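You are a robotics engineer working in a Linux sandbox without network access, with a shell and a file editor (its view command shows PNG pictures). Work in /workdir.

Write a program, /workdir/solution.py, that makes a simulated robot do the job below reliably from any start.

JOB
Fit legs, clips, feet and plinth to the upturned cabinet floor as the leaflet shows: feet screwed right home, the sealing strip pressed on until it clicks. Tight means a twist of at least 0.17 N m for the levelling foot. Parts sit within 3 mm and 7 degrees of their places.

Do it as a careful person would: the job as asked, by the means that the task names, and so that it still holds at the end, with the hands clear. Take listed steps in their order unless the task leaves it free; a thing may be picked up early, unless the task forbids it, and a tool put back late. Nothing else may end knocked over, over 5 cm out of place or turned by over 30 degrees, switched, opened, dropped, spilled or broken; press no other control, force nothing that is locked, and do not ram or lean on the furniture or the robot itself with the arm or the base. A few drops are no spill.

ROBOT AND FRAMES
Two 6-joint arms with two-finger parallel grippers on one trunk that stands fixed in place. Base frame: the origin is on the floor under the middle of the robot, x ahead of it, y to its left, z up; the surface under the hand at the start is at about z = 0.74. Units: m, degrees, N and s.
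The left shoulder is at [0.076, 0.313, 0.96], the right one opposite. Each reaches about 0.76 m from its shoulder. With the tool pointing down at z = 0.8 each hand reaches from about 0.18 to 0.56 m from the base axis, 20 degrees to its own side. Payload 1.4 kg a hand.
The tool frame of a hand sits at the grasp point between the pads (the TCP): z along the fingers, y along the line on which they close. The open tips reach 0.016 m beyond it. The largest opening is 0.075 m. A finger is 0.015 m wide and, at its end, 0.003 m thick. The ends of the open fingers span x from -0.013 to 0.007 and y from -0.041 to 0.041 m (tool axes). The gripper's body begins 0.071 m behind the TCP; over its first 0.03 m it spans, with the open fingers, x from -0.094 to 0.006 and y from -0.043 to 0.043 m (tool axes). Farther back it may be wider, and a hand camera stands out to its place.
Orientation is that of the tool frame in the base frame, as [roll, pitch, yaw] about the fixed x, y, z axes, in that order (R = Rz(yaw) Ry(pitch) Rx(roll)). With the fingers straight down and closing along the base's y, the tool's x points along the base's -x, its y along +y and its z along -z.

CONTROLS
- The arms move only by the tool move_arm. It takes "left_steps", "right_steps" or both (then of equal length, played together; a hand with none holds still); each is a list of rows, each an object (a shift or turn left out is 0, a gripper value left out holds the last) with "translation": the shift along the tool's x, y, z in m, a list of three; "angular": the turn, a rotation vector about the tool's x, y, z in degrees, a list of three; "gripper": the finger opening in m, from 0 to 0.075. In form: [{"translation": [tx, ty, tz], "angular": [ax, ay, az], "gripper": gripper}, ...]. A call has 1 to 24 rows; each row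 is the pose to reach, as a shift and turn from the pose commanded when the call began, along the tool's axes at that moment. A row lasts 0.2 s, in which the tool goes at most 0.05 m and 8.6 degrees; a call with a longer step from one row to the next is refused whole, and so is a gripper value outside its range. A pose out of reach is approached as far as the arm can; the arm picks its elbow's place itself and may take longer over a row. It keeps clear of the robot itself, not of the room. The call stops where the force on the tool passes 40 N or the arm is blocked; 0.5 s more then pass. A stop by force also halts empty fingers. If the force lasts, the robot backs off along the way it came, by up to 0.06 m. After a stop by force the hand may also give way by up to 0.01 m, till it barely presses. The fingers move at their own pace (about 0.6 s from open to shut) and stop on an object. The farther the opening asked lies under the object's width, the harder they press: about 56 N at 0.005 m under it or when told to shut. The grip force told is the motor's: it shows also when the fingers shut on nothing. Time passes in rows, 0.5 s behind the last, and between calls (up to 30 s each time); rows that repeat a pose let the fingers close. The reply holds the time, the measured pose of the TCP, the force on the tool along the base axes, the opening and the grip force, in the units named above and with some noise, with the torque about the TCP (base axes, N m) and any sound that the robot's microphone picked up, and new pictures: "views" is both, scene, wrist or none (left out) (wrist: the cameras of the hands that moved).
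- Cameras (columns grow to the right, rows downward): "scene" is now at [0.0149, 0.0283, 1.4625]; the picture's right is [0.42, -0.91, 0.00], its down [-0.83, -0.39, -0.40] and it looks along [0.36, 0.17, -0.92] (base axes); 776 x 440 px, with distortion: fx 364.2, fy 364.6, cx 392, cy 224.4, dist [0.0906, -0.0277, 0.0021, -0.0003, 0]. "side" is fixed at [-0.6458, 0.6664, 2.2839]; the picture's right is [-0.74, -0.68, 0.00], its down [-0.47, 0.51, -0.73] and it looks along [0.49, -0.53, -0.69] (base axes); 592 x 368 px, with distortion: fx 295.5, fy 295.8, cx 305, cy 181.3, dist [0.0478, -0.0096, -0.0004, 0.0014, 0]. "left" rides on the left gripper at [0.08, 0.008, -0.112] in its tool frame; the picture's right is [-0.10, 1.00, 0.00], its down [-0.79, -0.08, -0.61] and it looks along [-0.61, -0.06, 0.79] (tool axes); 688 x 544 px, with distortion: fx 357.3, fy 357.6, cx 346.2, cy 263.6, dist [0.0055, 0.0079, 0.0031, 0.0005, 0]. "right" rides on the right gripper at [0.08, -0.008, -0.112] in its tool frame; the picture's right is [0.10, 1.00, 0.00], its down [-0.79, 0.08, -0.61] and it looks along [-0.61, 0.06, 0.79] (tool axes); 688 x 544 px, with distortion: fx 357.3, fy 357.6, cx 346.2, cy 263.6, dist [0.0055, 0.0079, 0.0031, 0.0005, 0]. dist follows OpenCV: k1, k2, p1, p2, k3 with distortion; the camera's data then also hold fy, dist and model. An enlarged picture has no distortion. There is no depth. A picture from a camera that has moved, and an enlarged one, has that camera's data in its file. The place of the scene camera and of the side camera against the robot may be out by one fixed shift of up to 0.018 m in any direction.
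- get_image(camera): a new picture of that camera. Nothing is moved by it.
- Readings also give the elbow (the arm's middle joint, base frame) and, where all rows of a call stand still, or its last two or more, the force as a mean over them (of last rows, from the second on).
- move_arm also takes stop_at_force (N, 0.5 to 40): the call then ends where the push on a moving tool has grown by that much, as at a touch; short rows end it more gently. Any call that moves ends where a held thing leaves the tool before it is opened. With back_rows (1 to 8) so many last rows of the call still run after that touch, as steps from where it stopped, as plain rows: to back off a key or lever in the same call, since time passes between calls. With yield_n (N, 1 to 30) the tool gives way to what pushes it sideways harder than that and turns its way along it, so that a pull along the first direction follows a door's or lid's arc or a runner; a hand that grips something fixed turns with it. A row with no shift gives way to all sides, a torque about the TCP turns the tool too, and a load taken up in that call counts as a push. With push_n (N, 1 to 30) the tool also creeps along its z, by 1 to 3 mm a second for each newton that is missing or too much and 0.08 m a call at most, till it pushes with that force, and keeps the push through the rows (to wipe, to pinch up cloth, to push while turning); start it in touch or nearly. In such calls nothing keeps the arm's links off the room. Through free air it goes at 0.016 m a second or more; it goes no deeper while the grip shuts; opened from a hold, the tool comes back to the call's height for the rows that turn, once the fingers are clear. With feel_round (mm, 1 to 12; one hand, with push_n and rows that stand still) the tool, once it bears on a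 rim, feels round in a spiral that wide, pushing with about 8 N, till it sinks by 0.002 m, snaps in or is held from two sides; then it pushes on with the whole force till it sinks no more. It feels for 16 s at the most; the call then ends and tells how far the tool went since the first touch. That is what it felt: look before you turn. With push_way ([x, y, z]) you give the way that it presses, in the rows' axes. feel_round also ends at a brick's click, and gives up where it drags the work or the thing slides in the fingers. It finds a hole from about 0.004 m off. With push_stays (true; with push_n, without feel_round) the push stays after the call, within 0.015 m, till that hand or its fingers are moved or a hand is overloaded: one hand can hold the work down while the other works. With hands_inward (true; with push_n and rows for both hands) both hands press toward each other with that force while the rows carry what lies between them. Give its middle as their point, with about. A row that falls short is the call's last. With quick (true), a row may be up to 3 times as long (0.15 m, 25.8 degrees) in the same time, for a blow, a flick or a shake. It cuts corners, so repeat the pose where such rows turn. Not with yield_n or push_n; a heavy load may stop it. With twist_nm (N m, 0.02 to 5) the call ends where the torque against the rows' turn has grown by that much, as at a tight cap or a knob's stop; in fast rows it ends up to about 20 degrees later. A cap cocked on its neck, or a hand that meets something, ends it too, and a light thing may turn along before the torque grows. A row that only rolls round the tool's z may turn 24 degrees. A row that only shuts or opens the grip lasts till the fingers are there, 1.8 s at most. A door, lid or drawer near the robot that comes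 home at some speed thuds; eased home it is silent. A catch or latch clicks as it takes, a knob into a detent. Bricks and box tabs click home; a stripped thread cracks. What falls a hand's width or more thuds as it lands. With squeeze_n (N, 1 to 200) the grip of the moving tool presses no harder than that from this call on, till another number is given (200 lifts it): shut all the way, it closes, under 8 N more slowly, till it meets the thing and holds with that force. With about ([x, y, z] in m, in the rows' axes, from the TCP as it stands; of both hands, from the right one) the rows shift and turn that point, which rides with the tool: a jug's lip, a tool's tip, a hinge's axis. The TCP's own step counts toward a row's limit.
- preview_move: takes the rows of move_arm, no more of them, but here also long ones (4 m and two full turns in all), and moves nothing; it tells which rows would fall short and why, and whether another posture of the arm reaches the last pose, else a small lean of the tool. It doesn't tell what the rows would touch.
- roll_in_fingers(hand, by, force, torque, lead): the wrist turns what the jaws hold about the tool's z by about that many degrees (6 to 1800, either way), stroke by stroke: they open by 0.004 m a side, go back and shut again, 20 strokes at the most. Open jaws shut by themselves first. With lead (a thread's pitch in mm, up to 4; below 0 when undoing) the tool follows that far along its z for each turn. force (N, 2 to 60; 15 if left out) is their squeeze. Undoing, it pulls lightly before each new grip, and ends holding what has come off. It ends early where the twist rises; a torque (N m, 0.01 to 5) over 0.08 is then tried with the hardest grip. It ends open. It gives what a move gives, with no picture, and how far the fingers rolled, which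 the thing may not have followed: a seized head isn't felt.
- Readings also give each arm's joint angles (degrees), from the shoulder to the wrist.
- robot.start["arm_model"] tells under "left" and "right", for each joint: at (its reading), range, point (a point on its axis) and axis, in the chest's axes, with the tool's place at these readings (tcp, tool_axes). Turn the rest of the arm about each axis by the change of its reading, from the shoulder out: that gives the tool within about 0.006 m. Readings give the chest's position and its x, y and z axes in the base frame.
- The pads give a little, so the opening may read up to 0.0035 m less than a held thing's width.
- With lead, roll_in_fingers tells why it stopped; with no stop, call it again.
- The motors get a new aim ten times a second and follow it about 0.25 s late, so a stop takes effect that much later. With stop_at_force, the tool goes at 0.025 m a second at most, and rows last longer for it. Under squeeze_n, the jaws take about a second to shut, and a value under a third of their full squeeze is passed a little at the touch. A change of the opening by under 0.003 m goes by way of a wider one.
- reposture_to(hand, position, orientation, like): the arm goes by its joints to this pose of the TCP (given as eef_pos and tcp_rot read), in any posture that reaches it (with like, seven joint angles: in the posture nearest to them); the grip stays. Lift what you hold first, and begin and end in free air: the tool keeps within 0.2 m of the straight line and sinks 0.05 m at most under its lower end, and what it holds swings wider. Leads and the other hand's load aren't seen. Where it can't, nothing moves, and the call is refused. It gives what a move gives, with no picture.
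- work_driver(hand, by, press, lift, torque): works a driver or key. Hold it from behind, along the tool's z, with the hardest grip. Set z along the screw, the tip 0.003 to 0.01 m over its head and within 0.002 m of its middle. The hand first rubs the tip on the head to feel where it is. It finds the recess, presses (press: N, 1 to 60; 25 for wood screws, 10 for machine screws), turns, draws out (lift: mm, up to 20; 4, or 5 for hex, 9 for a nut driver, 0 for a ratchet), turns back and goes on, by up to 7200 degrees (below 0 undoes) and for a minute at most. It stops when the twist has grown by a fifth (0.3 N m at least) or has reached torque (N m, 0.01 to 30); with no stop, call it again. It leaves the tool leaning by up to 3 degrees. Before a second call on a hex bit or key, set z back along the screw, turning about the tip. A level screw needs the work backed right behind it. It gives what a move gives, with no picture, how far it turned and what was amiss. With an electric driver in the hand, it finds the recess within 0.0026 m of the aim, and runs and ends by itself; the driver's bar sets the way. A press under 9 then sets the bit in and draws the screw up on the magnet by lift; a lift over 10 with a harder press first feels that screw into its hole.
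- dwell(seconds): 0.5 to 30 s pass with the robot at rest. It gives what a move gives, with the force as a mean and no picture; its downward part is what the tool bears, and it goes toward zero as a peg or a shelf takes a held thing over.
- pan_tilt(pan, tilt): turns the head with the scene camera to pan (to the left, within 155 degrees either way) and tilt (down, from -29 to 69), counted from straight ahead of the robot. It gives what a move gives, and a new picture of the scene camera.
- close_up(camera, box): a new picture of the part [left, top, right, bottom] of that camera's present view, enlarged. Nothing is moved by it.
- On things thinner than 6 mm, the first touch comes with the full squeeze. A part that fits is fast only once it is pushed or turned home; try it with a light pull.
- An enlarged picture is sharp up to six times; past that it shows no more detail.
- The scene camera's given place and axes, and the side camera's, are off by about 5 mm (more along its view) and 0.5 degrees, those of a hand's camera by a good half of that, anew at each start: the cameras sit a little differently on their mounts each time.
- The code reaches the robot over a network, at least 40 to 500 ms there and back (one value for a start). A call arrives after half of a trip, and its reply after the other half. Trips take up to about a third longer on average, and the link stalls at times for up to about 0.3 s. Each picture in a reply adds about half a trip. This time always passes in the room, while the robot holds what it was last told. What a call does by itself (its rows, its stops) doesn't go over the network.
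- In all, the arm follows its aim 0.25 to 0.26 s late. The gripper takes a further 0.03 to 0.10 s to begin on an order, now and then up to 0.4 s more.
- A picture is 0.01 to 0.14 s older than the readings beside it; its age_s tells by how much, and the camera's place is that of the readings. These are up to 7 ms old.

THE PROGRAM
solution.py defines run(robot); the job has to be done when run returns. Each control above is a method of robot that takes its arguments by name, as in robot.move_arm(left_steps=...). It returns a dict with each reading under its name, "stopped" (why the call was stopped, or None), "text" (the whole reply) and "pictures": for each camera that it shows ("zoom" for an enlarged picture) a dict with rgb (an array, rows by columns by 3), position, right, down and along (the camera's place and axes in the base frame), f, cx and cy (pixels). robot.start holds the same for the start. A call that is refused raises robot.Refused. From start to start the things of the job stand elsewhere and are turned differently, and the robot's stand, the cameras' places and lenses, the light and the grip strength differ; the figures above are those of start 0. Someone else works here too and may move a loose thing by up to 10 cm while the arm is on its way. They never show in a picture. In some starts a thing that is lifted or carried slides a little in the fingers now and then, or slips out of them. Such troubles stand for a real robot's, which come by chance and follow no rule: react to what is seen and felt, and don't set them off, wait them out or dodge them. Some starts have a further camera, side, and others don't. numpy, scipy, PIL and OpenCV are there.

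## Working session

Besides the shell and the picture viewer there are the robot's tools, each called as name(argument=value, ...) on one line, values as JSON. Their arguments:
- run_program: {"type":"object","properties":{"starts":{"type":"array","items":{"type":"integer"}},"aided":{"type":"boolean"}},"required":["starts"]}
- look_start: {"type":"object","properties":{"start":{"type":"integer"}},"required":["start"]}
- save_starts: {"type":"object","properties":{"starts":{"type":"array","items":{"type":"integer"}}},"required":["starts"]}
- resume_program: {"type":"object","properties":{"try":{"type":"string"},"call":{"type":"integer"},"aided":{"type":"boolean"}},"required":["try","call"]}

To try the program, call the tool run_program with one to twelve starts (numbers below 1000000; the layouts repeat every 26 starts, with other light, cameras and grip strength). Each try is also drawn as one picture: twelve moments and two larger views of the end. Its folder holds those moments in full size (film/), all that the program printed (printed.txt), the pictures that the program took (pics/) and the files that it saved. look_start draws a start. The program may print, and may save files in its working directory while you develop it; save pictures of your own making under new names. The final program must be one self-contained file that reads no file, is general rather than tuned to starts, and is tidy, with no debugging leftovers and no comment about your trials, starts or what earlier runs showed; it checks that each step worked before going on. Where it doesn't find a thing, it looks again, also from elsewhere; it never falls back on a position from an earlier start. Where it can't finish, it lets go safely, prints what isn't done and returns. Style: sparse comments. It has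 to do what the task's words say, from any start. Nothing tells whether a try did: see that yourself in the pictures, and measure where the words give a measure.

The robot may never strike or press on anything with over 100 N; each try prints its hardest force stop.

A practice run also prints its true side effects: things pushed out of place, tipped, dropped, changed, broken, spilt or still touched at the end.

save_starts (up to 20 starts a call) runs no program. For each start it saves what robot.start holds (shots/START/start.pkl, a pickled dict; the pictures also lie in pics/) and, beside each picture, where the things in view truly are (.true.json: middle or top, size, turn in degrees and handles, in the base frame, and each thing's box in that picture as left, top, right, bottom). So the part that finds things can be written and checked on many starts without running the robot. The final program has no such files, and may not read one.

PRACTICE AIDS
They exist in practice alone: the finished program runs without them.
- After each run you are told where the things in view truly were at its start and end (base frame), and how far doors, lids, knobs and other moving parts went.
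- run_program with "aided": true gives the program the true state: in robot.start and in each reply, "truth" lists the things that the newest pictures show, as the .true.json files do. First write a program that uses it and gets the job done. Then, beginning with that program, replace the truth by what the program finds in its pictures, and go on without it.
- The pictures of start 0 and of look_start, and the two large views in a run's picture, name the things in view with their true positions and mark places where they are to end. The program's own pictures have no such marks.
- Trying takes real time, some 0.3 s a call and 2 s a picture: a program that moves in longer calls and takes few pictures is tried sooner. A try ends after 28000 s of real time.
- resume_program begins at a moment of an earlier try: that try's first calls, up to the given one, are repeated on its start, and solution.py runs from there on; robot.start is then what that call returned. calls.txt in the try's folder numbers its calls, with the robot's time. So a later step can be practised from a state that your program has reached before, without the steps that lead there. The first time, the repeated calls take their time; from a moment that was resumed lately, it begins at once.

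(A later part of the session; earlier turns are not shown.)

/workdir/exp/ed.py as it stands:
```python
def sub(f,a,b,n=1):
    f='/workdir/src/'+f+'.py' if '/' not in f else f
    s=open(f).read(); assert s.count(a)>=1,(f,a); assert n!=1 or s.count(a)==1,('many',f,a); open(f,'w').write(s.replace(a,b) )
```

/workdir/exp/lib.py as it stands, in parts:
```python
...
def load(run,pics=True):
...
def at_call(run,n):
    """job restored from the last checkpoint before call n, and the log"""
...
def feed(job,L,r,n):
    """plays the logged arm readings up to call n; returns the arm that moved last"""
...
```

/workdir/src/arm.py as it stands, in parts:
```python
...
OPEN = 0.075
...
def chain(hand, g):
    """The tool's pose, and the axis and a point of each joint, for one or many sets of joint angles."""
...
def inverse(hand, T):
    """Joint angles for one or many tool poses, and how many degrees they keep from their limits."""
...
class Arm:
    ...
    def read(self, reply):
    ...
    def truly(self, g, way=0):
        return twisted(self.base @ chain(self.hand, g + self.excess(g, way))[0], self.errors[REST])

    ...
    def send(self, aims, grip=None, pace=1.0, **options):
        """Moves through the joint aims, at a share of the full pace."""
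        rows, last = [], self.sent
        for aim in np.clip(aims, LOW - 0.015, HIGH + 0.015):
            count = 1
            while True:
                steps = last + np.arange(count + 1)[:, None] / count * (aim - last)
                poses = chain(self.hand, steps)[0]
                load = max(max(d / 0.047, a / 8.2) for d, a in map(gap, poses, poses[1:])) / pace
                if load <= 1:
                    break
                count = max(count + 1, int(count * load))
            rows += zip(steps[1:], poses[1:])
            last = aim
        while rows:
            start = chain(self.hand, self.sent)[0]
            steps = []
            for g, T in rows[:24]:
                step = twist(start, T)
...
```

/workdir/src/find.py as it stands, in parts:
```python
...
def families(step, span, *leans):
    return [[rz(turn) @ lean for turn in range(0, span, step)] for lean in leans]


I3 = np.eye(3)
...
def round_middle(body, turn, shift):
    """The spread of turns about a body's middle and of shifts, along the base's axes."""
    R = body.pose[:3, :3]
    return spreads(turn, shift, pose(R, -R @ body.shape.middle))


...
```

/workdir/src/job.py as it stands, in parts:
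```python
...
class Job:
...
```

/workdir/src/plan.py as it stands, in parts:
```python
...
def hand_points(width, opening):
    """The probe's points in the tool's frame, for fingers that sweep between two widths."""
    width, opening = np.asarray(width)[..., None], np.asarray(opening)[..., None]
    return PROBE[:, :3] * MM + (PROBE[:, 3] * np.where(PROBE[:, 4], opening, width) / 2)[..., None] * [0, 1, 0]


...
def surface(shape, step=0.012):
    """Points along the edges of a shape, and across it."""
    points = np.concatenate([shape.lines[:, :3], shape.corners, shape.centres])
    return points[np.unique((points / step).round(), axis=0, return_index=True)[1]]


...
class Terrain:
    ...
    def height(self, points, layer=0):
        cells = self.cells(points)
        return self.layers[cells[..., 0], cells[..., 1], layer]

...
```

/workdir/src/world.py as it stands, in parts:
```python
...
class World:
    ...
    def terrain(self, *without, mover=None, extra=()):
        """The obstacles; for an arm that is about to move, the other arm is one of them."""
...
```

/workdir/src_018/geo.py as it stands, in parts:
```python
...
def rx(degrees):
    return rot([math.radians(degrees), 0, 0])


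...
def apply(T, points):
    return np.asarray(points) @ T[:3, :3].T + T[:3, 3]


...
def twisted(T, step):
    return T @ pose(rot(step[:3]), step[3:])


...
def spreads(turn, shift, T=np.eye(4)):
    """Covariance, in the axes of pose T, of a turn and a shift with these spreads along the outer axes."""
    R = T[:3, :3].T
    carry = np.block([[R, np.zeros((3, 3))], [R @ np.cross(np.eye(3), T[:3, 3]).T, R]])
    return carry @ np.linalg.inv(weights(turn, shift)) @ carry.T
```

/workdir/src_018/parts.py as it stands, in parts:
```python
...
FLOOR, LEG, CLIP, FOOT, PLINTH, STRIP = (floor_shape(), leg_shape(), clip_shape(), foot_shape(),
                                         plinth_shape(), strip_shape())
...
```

```bash
cd /workdir && cat src/find.py
```

```text
# ---------------------------------------------------------------- finding things

PLAN_CELL, PLAN_CORNER, PLAN_SIZE = 0.004, np.array([0.0, -0.8]), (260, 450)


def mosaic(whole, tiles, frame):
    """One sharp view made of enlarged parts of a picture."""
    f = np.median([tile['f'] for tile in tiles])
    low = np.min([-np.array([t['cx'], t['cy']]) / t['f'] for t in tiles], 0)
    high = np.max([(np.array(t['rgb'].shape[1::-1]) - [t['cx'], t['cy']]) / t['f'] for t in tiles], 0)
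    size, centre = ((high - low) * f).astype(int), -low * f

    def warped(view, image):
        k = view.f / f
        return cv2.warpAffine(image, np.column_stack([np.diag(k), view.c - k * (centre - 0.5)]), tuple(size),
                              flags=cv2.INTER_LINEAR | cv2.WARP_INVERSE_MAP)

    coarse = warped(whole, whole.rgb)
    rgb = coarse.copy()
    for tile in (View(tile, frame) for tile in tiles):
        sharp, inside = warped(tile, tile.rgb), warped(tile, np.full(tile.rgb.shape[:2], 255, np.uint8)) == 255
        plain = inside & (coarse.max(-1) < 235) & (coarse.max(-1) > 30)
        gain = coarse[plain].mean(0) / sharp[plain].mean(0) if plain.any() else 1
        rgb[inside] = np.where(sharp[inside] > 250, 255, np.minimum(sharp[inside] * gain, 255))
    return View({'rgb': rgb, 'f': f, 'cx': centre[0], 'cy': centre[1]}, frame)


def plan_view(view, z):
    """The tones of a picture, laid out as seen from above on the plane at this height."""
    cells = np.stack(np.meshgrid(*map(np.arange, PLAN_SIZE), indexing='ij'), -1)
    pixels = view.project(np.concatenate([PLAN_CORNER + PLAN_CELL * cells, np.full(PLAN_SIZE + (1,), z)], -1))[0]
    return view.tone(pixels, 2)


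def match_plan(plan, shape, turns, paint, method):
    """The pose on the table at which a flat shape, painted by its materials, is most like the plan view."""
    half = int(shape.radius / PLAN_CELL) + 4
    cells = np.stack(np.meshgrid(*[np.arange(-half, half + 1)] * 2, indexing='ij'), -1).reshape(-1, 2)
    solids = Solids([Frame(np.eye(4), None, shape)])
    hit = solids.cast(5 * UP, unit(np.column_stack([cells * PLAN_CELL, np.full(len(cells), -5.0)])))[1]
    hit = hit.reshape(2 * half + 1, -1)
    drawn = paint[np.where(hit < 0, TABLE, solids.materials[hit])].astype(np.float32)
    mask = cv2.dilate((hit >= 0).astype(np.uint8), np.ones((7, 7)))
    best = (-1, 0, 0, 0)
    for turn in turns:
        M = cv2.getRotationMatrix2D((half, half), turn, 1)
        score = cv2.matchTemplate(plan, cv2.warpAffine(drawn, M, mask.shape), method,
                                  mask=cv2.warpAffine(mask, M, mask.shape, flags=cv2.INTER_NEAREST))
        _, top, _, (j, i) = cv2.minMaxLoc(np.where(np.isfinite(score), score, 0))
        best = max(best, (top, turn, i, j))
    _, turn, i, j = best
    return pose(rz(turn), [*(PLAN_CORNER + PLAN_CELL * np.array([i + half, j + half])), TABLE_Z])


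def level(turn, shift):
    """The spread of a thing that lies flat on the table."""
    return spreads((0.01, 0.01, turn), (shift, shift, 0.01))


def families(step, span, *leans):
    return [[rz(turn) @ lean for turn in range(0, span, step)] for lean in leans]


I3 = np.eye(3)
COUNT = {PLINTH: 1, STRIP: 1, LEG: 4, FOOT: 4, CLIP: 2}
SAME = {LEG: [pose(rz(turn)) for turn in range(0, 360, 90)], FOOT: [pose(rz(turn)) for turn in range(0, 360, 15)],
        CLIP: [at(), at(z=20) @ pose(ry(180))], PLINTH: [at()], STRIP: [at(), pose(rz(180))], LEAFLET: [at()]}
RESTS = {
    LEG: families(18, 90, I3, rx(180)) + families(15, 360, ry(94), ry(76), ry(104)) + families(45, 360, ry(20)),
    FOOT: [[I3], [rx(180)]] + families(30, 360, ry(23), ry(70)),
    CLIP: families(15, 360, I3, rx(22), rx(-22), ry(22), ry(-22), ry(90)),
    PLINTH: families(6, 360, I3, rx(90), rx(-90)),
    STRIP: families(4, 180, I3, rx(180)) + families(4, 360, rx(90)),
    LEAFLET: [[rz(turn) for turn in range(-130, -49, 4)]]}
LOOKALIKES = {
    LEG: [rz(30), rz(60), rx(180), rx(180) @ rz(45)],
    FOOT: [rx(180)],
    CLIP: [rz(90), rz(180), rz(270)],
    PLINTH: [ry(180), rz(180), rx(180)],
    STRIP: [rx(180)],
    LEAFLET: []}


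class Study:
    """A view at half size, with how well each material suits each pixel and what is known to be there."""

    def __init__(self, view, bodies):
        self.view = view
        tone = view.tones[2].copy()
        label = render(view, bodies + view.hiders, 2)[1]
        excess, known = tone - TONES[label], np.isin(label, (TABLE, WOOD))
        cast = np.median(excess[known if known.sum() > 1500 else label != ROBOT], 0)
        known = (known & (np.linalg.norm((excess - cast)[..., 1:], axis=-1) < 0.05)).astype(np.float32)
        light, weight = (cv2.GaussianBlur(image, (0, 0), 14) for image in (known * (excess - cast)[..., 0], known))
        tone[..., 0] -= light / (weight + 0.03)
        self.odds = likelihoods(tone - cast)
        self.anything = np.maximum(self.odds[[WOOD, BROWN, ORANGE, TABLE]].max(0) - 1.5, self.odds[[BLACK, GREY]].max(0) - 3)
        self.odds = self.odds.astype(np.float16)
        self.explain(bodies)

    def explain(self, bodies):
        self.near, self.label = render(self.view, bodies + self.view.hiders, 2)
        blind = cv2.dilate(np.isin(self.label, (ROBOT, UNKNOWN)).astype(np.uint8), np.ones((7, 7)))
        self.open, self.plain = (blind == 0).astype(np.float32), self.anything.copy()
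        for material in set(np.unique(self.label)) - {ROBOT, UNKNOWN}:
            there = cv2.dilate((self.label == material).astype(np.uint8), np.ones((3, 3))) > 0
            self.plain[there] = np.maximum(self.plain, self.odds[material])[there]

    def evidence(self, material):
        """From -1 to 1: whether this material suits each pixel better than what is known to be there."""
        return np.clip((self.odds[material] - self.plain) / 1.5, -1, 1) * self.open

    def shows(self, points):
        pixels, depth = self.view.project(points)
        column, row = np.clip(pixels // 2, 0, np.array(self.near.shape[::-1]) - 1).astype(int).T
        return self.view.inside(pixels, 15) & (self.near[row, column] * (depth - 0.015) < 1) & (depth > 0)

    def box(self, body, stride=2):
        spots = self.view.project(apply(body.pose, body.shape.corners))[0] / stride
        return np.clip([spots.min(0), spots.max(0) + 1], -200, 200 + self.view.size // stride).astype(int)

    def judge(self, body):
        """The evidence for a body, and the area where it would stand out from what is behind it (square metres)."""
        (a, b), (c, d) = box = np.clip(self.box(body), 0, self.near.shape[::-1])
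        near, label = render(self.view, [body], 2, box)
        row, column = np.nonzero((near > self.near[b:d, a:c] * 0.995) & (near > 0) & (self.open[b:d, a:c] > 0)
                                 & (label != self.label[b:d, a:c]))
        area = (2 / self.view.f[0] / near[row, column]) ** 2
        odds = self.odds[label[row, column], row + b, column + a] - self.plain[row + b, column + a]
        return float(np.clip(odds / 1.5, -1, 1) @ area), float(area.sum())

    def blobs(self, shape):
        """Unexplained patches of a shape's material: their area and their middle pixel."""
        mask = (cv2.blur(self.evidence(shape.materials[0]), (3, 3)) > 0.35).astype(np.uint8)
        if shape is not CLIP:
            mask = cv2.morphologyEx(mask, cv2.MORPH_OPEN, np.ones((3, 3)))
        _, _, stats, middles = cv2.connectedComponentsWithStats(cv2.morphologyEx(mask, cv2.MORPH_CLOSE, np.ones((5, 5))))
        depths = self.view.project(self.view.ground(2 * middles[1:], TABLE_Z + 0.03))[1]
        areas = stats[1:, 4] * (2 * depths / self.view.f[0]) ** 2
        return [(area, 2 * middle) for area, middle, depth in zip(areas, middles[1:], depths)
                if area > 0.008 * shape.radius and 0.08 < depth < self.view.f[0] / 550]

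    def landed(self, shape, turns, pixels, terrain):
        """Poses of a shape, so turned, that has come down along these pixels' rays onto the terrain."""
        points = (surface(shape) - shape.middle) @ np.swapaxes(turns, 1, 2)
        rises = np.arange(0, 0.12, 0.003)
        heights = TABLE_Z - points[..., 2].min(1)[:, None] + rises
        middles = np.stack([self.view.ground(pixels, z[:, None]) for z in heights.T], 1)
        poses = np.tile(np.eye(4), (len(turns), 1, 1))
        for T, R, spots, way in zip(poses, turns, points, middles):
            sunk = terrain.height(way[:, None] + spots) - way[:, None, 2] - spots[:, 2]
            cost = np.clip(sunk, 0, 0.015).mean(1) + 0.03 * rises - 0.5 * np.minimum(sunk.max(1), 0)
            T[:3, :3], T[:3, 3] = R, way[cost.argmin()] - R @ shape.middle
        return poses

    def guesses(self, shape, pixel, terrain):
        """For each way of resting, the bodies whose outlines best cover the evidence near a pixel."""
        depth = self.view.project(self.view.ground(pixel, TABLE_Z + 0.03))[1]
        size = shape.radius * self.view.f[0] / depth
        k = int(np.clip(size / (100 if shape.radius > 0.1 else 50) + 0.5, 1, 4))
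        evidence, pad = self.evidence(shape.materials[0]) * (self.near * (depth - shape.radius) < 1), 400
        evidence = np.pad(cv2.blur(evidence, (k | 1, k | 1))[::k, ::k], pad)
        ranked = []
        for turns in map(np.array, RESTS[shape]):
            pixels, reach = np.tile(pixel, (len(turns), 1)), min(int(0.4 * size / k) + 1, 150)
            for _ in range(2):
                scores = []
                for T, spot in zip(self.landed(shape, turns, pixels, terrain), pixels):
                    body = Frame(T, None, shape)
                    box = self.box(body, 2 * k)
                    outline = (render(self.view, [body], 2 * k, box)[1] == shape.materials[0]).astype(np.float32)
                    (a, b), (c, d) = box + pad + [[-reach], [reach]]
                    _, score, _, shift = cv2.minMaxLoc(cv2.matchTemplate(evidence[b:d, a:c], outline, cv2.TM_CCORR))
                    spot += 2 * k * (np.array(shift) - reach)
                    scores.append(score)
                order = np.argsort(scores)[::-1][:len(turns) // 2 + 1]
                turns, pixels, reach = turns[order], pixels[order], reach // 3 + 1
            poses = self.landed(shape, turns, pixels, terrain)
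            unlike = [i for i, T in enumerate(poses) if turn_between(shape, T, poses[0]) > 30][:1]
            ranked += [(scores[order[i]], Frame(poses[i], None, shape)) for i in [0] + unlike]
        top = max(score for score, _ in ranked)
        return [body for score, body in sorted(ranked, key=lambda entry: -entry[0]) if score >= top - 0.4 * abs(top)][:9]


def turn_between(shape, A, B):
    return min(gap(A, B @ same)[1] for same in SAME[shape])


def round_middle(body, turn, shift):
    """The spread of turns about a body's middle and of shifts, along the base's axes."""
    R = body.pose[:3, :3]
    return spreads(turn, shift, pose(R, -R @ body.shape.middle))


def unrest(body, terrain):
    """How far a body would still drop or topple; it may be a little beside where it is thought to be."""
    leans = np.array([I3] + [rz(turn) @ rx(10) @ rz(-turn) for turn in range(0, 360, 45)])
    points = (surface(body.shape, 0.005) - body.shape.middle) @ np.swapaxes(leans @ body.pose[:3, :3], 1, 2)
    drops = []
    for shift in np.array([(0, 0, 0), (3, 0, 0), (-3, 0, 0), (0, 3, 0), (0, -3, 0)]) * MM:
        rest = (terrain.height(body.middle + shift + points) - points[..., 2]).max(1)
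        drops.append(rest[0] - rest.min() + 0.3 * min(abs(body.middle[2] - rest[0]), 0.008))
    return min(drops)


def edge_score(traced):
    return sum(((e.trust > 0.15) & (abs(e.misses()) < 1.6)).sum() - 0.5 * len(e.trust) for e in traced)


def merit(body, studies, traced):
    """How much of the pictures a body explains (square metres), and how well, from 0 to 2."""
    evidence, area = np.sum([study.judge(body) for study in studies], 0)
    share, count = support(traced, within=1.8)
    plausible = count >= 25 and share > 0.45 and evidence > 0.1 * area
    return evidence + edge_score(traced) * body.shape.spacing * 6 * MM ** 2, evidence / area + share if plausible else 0


def lookalikes(body):
    centre = pose(None, body.shape.middle if body.shape is not CLIP else (0, 0, 0.01))
    return [Frame(body.pose @ centre @ pose(R) @ inv(centre), None, body.shape) for R in LOOKALIKES[body.shape]]


def best_guess(guesses, study, studies, bodies, terrain):
    """Fits guessed bodies to the pictures. Returns the best one, and how well they bear it out."""
    shape, spot = guesses[0].shape, guesses[0].middle
    others = [other for other in studies if other is not study and other.judge(guesses[0])[1] > 0.008 * shape.radius]
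    studies = [study] + sorted(others, key=lambda other: other.view.project(spot)[1] / other.view.f[0])[:2]
    views = [other.view for other in studies]

    def tried(body):
        scene, loose = bodies + [body], round_middle(body, 2 if shape.radius > 0.1 else 6, (4, 4, 2))
        body.expect(loose)
        search(views[0], trace(views[:1], [body], scene), body, loose, 300)
        fit(views[:1], [body], scene, [body], (4, 2.5), 150)
        if len(views) > 1:
            ray = np.append(np.zeros(3), unit(apply(inv(body.pose), views[0].frame.pose[:3, 3]) - shape.middle))
            search(views[1], trace(views[1:2], [body], scene), body, body.spread * 4 + np.outer(ray, ray) * 0.006 ** 2, 200)
            body.expect(loose)
        traced = fit(views, [body], scene, [body], (5, 3.5, 2.5, 2), 150)
        score, quality = merit(body, studies, traced)
        score += 0.0004 * (shape is PLINTH) * body.pose[:3, 2] @ [0, 0.7, 1] - 0.15 * unrest(body, terrain)
        DEBUG(shape, body, (score, quality), studies, traced, terrain)  #D
        return score, quality, body

    best = max(map(tried, guesses), key=lambda result: result[0])
    if best[1] > 0.8:
        best = max([best, *map(tried, lookalikes(best[2]))], key=lambda result: result[0])
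    return best[2], best[1]


def detect(shape, count, studies, bodies, terrain):
    """Finds up to count more bodies of a shape."""
    found, tried = {}, []
    while sum(quality > 1.5 for quality in found.values()) < count and len(tried) < count + 6:
        blobs = [(area, pixel, study) for study in studies for area, pixel in study.blobs(shape)
                 if not any(study is other and np.linalg.norm(pixel - spot) < 12 for spot, other in tried)]
        if not blobs:
            break
        _, pixel, study = max(blobs, key=lambda blob: blob[0])
        tried.append((pixel, study))
        body, quality = best_guess(study.guesses(shape, pixel, terrain), study, studies, bodies + list(found), terrain)
        if quality > 1.1 and all(np.linalg.norm(body.middle - other.middle) > 0.028 for other in found):
            found[body] = quality
            for study in studies:
                study.explain(bodies + list(found))
    return sorted(found, key=found.get, reverse=True)[:count]
```

```bash
cd /workdir && cat > exp/pathchk.py <<'E'
exec(open('/workdir/exp/lib.py').read())
np.set_printoptions(precision=0,suppress=True,linewidth=200)
run,n=sys.argv[1],int(sys.argv[2])
job,L,r=at_call(run,n-1); w=job.world; feed(job,L,r,n-1)
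e=L[n]; h='left' if 'left_steps' in e['kw'] else 'right'; arm=w.arms[h]; S=chain(h,arm.sent)[0]; ter=w.terrain(mover=arm)
print('F',e[h+'_ft_force'],e['hardest press of base, trunk or arm so far'] if 'hardest press of base, trunk or arm so far' in e else '', L[n-1].get('hardest press of base, trunk or arm so far'))
for st in e['kw'][h+'_steps']:
    g=inverse(h,twisted(S,np.r_[np.radians(st['angular']),st['translation']]))[0]; T=arm.truly(g)
    pts=apply(T@arm.load.local,surface(arm.load.shape)) if arm.load else apply(T,hand_points(OPEN,OPEN))
    print(np.degrees(g),T[:3,3]*1e3,'low',pts[:,2].min()*1e3//1,'over',np.array([(pts[:,2]-ter.height(pts,l)).min() for l in (0,2,4,7)])*1e3)
E
python3 exp/pathchk.py 019_start20 527
```

```text
F [-0.5, 0.4, -2.8]  None
[39. 31. 81. 64. 14. 46.] [367. 549. 905.] low 817.0 over [65. 65. 65. 65.]
[34. 26. 85. 65. 14. 48.] [370. 511. 922.] low 834.0 over [82. 82. 68. 65.]
[29. 20. 89. 67. 14. 51.] [368. 473. 938.] low 849.0 over [81. 80. 80. 79.]
[23. 15. 93. 68. 13. 54.] [361. 438. 951.] low 862.0 over [93. 93. 93. -4.]
[18. 10. 97. 70. 13. 56.] [350. 404. 962.] low 873.0 over [5. 5. 5. 5.]
[ 13.   5. 101.  71.  13.  59.] [335. 373. 971.] low 882.0 over [124. 124.  16.  12.]
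[  8.  -1. 104.  73.  13.  62.] [316. 346. 978.] low 889.0 over [19. 19. 19. 19.]
[  3.  -6. 108.  74.  13.  64.] [295. 323. 982.] low 894.0 over [23. 23. 23. 23.]
[ -3. -11. 112.  76.  12.  67.] [273. 303. 985.] low 896.0 over [139. 136.  97.  25.]
[ -8. -17. 116.  77.  12.  70.] [249. 288. 985.] low 897.0 over [27. 26. 26. 26.]
[-13. -22. 120.  79.  12.  72.] [225. 276. 982.] low 895.0 over [137. 104.  83.  24.]
[-18. -27. 124.  80.  12.  75.] [201. 269. 978.] low 890.0 over [140. 140. 140. 132.]
[-23. -32. 128.  82.  11.  77.] [178. 265. 972.] low 883.0 over [135. 135. 135. 134.]
[-23. -27. 131.  73.  11.  78.] [203. 256. 947.] low 859.0 over [119. 113. 110. 110.]
[-23. -21. 134.  64.  12.  78.] [223. 250. 920.] low 832.0 over [92. 92. 86. 74.]
[-22. -16. 137.  55.  12.  79.] [239. 245. 892.] low 803.0 over [ 46.  46.  46. -64.]
[-22. -16. 137.  55.  12.  79.] [239. 245. 892.] low 803.0 over [ 46.  46.  46. -64.]
[-22. -16. 137.  55.  12.  79.] [239. 245. 892.] low 803.0 over [ 46.  46.  46. -64.]
```

```bash
cd /workdir && cat src/geo.py | sed -n '60,114p'; cat exp/dry.py; cat exp/why.py; cat build.sh
```

```text
    return np.asarray(points) @ T[:3, :3].T + T[:3, 3]


def carried(poses, points):
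    return points @ np.swapaxes(poses[..., :3, :3], -1, -2) + poses[..., None, :3, 3]


def shifted(T, shift):
    return pose(T[:3, :3], T[:3, 3] + shift)


def twist(A, B):
    """Turn and shift from pose A to pose B, in A's axes."""
    D = inv(A) @ B
    return np.concatenate([rot_vector(D[:3, :3]), D[:3, 3]])


def twisted(T, step):
    return T @ pose(rot(step[:3]), step[3:])


def gap(A, B):
    """Distance (m) and angle (degrees) between two poses."""
    step = twist(A, B)
    return float(np.linalg.norm(step[3:])), math.degrees(np.linalg.norm(step[:3]))


def blend(A, B, share):
    return twisted(A, share * twist(A, B))


def angle(a, b):
    return math.degrees(math.acos(np.clip(unit(a) @ unit(b), -1, 1)))


def heading(v):
    return math.degrees(math.atan2(v[1], v[0]))


def align(a, b):
    """The least turn that takes direction a to direction b."""
    return rot(unit(np.cross(a, b)) * math.radians(angle(a, b)))


def weights(turn, shift):
    """Information matrix for spreads in degrees and mm, one or three of each."""
    spread = np.concatenate([np.radians(np.broadcast_to(turn, 3)), np.broadcast_to(shift, 3) * MM])
    return np.diag(spread ** -2.0)


def spreads(turn, shift, T=np.eye(4)):
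    """Covariance, in the axes of pose T, of a turn and a shift with these spreads along the outer axes."""
    R = T[:3, :3].T
    carry = np.block([[R, np.zeros((3, 3))], [R @ np.cross(np.eye(3), T[:3, 3]).T, R]])
    return carry @ np.linalg.inv(weights(turn, shift)) @ carry.T
exec(open('/workdir/exp/lib.py').read())
import inspect
class Dry:
    class Refused(Exception): pass
    def __init__(s): s.n=0; s.last={'t':0}; s.truth=[]; s.floor=None; s.t=0; s.tot=0
    def bind(s,job):
        s.job=job; s.T={h:chain(h,a.sent)[0] for h,a in job.world.arms.items()}; s.w={h:a.width for h,a in job.world.arms.items()}
    def reply(s,stopped=None):
        r={'t':s.t,'stopped':stopped,'text':'','pictures':{}}
        for h,T in s.T.items():
            r.update({h+'_eef_pos':T[:3,3],h+'_tcp_rot':Rotation.from_matrix(T[:3,:3]).as_euler('xyz',degrees=True),h+'_ft_force':[0,0,0],h+'_moment':[0,0,0],h+'_width':s.w[h],h+'_grasp_force':0,h+'_joint angles':[0]*7})
        s.n+=1; s.last=r; return r
    def reposture_to(s,hand,position,orientation,like):
        s.T[hand]=pose(Rotation.from_euler('xyz',orientation,degrees=True).as_matrix(),position); return s.reply()
    def move_arm(s,**kw):
        h='left' if 'left_steps' in kw else 'right'; rows=kw[h+'_steps']; T0=s.T[h]; s.t+=0.5; assert 1<=len(rows)<=24
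        for r in rows:
            T=twisted(T0,np.r_[np.radians(r['angular']),r['translation']]); d,a=gap(s.T[h],T); assert d<0.05 and a<8.6; s.T[h]=T; s.t+=0.2
            if inverse(h,T)[1]<-1.2: print('   !!! out of range',h,np.degrees(inverse(h,T)[0]),[f.function for f in inspect.stack()[1:7]]); break
            if 'twist_nm' in kw:
                s.tot+=a
                if s.tot>1090: return s.reply('twist')
            if 'gripper' in r:
                s.w[h]=r['gripper']
                if r['gripper']==0:
                    for f in inspect.stack(0):
                        if f.function=='shut': s.w[h]=f.frame.f_locals['width']-0.002
                        if f.function=='screw': s.w[h]=0.047
                        if f.function=='scoop': s.w[h]=0.015
                        if f.function=='recover': s.w[h]=s.job.world.arms[h].width
        if 'twist_nm' not in kw and not any(f.function=='screw' for f in inspect.stack(0)): s.tot=0
        return s.reply()
World.look=lambda *a:None; World.examine=lambda *a:2; World.check_load=lambda *a:None; World.views_of=lambda *a:[]; World.refit=lambda *a:(1,1)
World.survey=lambda s:[s.park(a) for a in s.arms.values()]
_scr=Job.screw
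def screw(s,slot): DEV.robot.tot=0; return _scr(s,slot)
Job.screw=screw
QUIET=len(sys.argv)>2
if QUIET:
    _L=LOG
    def LOG(*a):
        if a[0]=='travel':
            if float(a[-1].split()[1])>0: _L(*a)
        elif a[0] in ('TROUBLE','SCREW') or (a[0]=='DELIVER' and (len({o[0] for o in a[3]})>1 or min(o[1] for o in a[3])>12)) or (a[0]=='FETCH' and float(a[4].split()[1])>14): _L(*a[:5])
path=sorted(glob.glob(f'/workdir/runs/{sys.argv[1]}/cp*.pkl'))[0] if '.pkl' not in sys.argv[1] else '/workdir/runs/'+sys.argv[1]
r=DEV.robot=Dry(); DEV.shots=False; job=restore(r,path); r.bind(job); World.clearness=lambda *a:1; DEV.world=job.world
t=time.time(); job.run(); print(sys.argv[1],'calls',r.n,'sim %.0f cpu %.0f'%(r.t,time.time()-t))
exec(open('/workdir/exp/lib.py').read())
def why(job,part):
    w=job.world; G=job.planner.grasps[part.shape]; ter=w.terrain(part); P=part.pose@G.poses
    print(NAME[part.shape],part.middle,'axes\n',part.pose[:3,:3],'slab',tw(np.eye(4),w.slab.pose))
    for arm in w.arms.values():
        room=arm.roughly(P)[1]; pts=carried(P,hand_points(G.widths,G.widths+PLAY_ROOM)); head=ter.headroom(pts)
        free=(ter.height(pts,slice(None))<(pts[...,2]-NEED-0.0015)[...,None]).sum(-1); lev=(np.append(-0.004,ter.MARGINS)[free]-NEED).min(-1)
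        print(arm.hand,'reach',(room>3).sum(),'head',(head>0).sum(),'level',(lev>0).sum(),'r&h',((room>3)&(head>0)).sum(),'r&l',((room>3)&(lev>0)).sum(),'h&l',((head>0)&(lev>0)).sum(),'cost',np.isfinite(pose_costs(arm,P,G.widths,ter,0.05)).sum())
        sc=np.minimum(np.minimum(room/3,head*1e3),lev*1e3)
        for i in np.argsort(-sc)[:4]: print('   ',G.poses[i][:3,3]*1e3,'z',P[i][:3,2],'y',P[i][:3,1],'room %.0f head %.0f lev %.0f'%(room[i],head[i]*1e3,lev[i]*1e3),np.degrees(arm.roughly(P[i])[0]).round())
if __name__=='__main__' and len(sys.argv)>2:
    path=sorted(glob.glob(f'/workdir/runs/{sys.argv[1]}/cp*.pkl'))[0] if '.pkl' not in sys.argv[1] else '/workdir/runs/'+sys.argv[1]
    job=restore(None,path); p=np.array(eval(sys.argv[2])); why(job,min(job.world.parts,key=lambda q:np.linalg.norm(q.middle[:2]-p)))
#!/bin/bash
cd /workdir; cat src/{geo,shape,vision,parts,arm,plan,find,world,job}.py "$@" > solution.py; python3 -c "import ast;ast.parse(open('solution.py').read())"; wc -l solution.py
```

```bash
cd /workdir && cp -r src src_019 && python3 - <<'E'
exec(open('/workdir/exp/ed.py').read())
sub('find',"PLINTH: families(6, 360, I3, rx(90), rx(-90)),","PLINTH: families(6, 360, I3, rx(10), rx(-10), rx(90), rx(-90)),")
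sub('find',"""        scene, loose = bodies + [body], round_middle(body, 2 if shape.radius > 0.1 else 6, (4, 4, 2))
""","""        scene, loose = bodies + [body], round_middle(body, 2 if shape.radius > 0.1 else 6, (4, 4, 2))
        loose += spreads((5 * (shape is PLINTH) + 0.01, 0.01, 0.01), 0.01)
""")
sub('arm',"""                load = max(max(d / 0.047, a / 8.2) for d, a in map(gap, poses, poses[1:])) / pace
""","""                load = max(max(d / 0.047, a / 8.2) for d, a in map(gap, poses, poses[1:]))
                load = max(load, abs(steps[1] - last).max() / 0.19) / pace
""")
E
cat > exp/survonly.py <<'E'
def _adv(self): raise KeyboardInterrupt
Job.advance=_adv
_run=run
def run(robot):
    try: _run(robot)
    except KeyboardInterrupt: print(open('out.txt').read().split('REPORT')[-1].split('\n')[0][-60:])
E
./build.sh exp/dev.py exp/harness.py exp/survonly.py
```

```text
2451 solution.py
```

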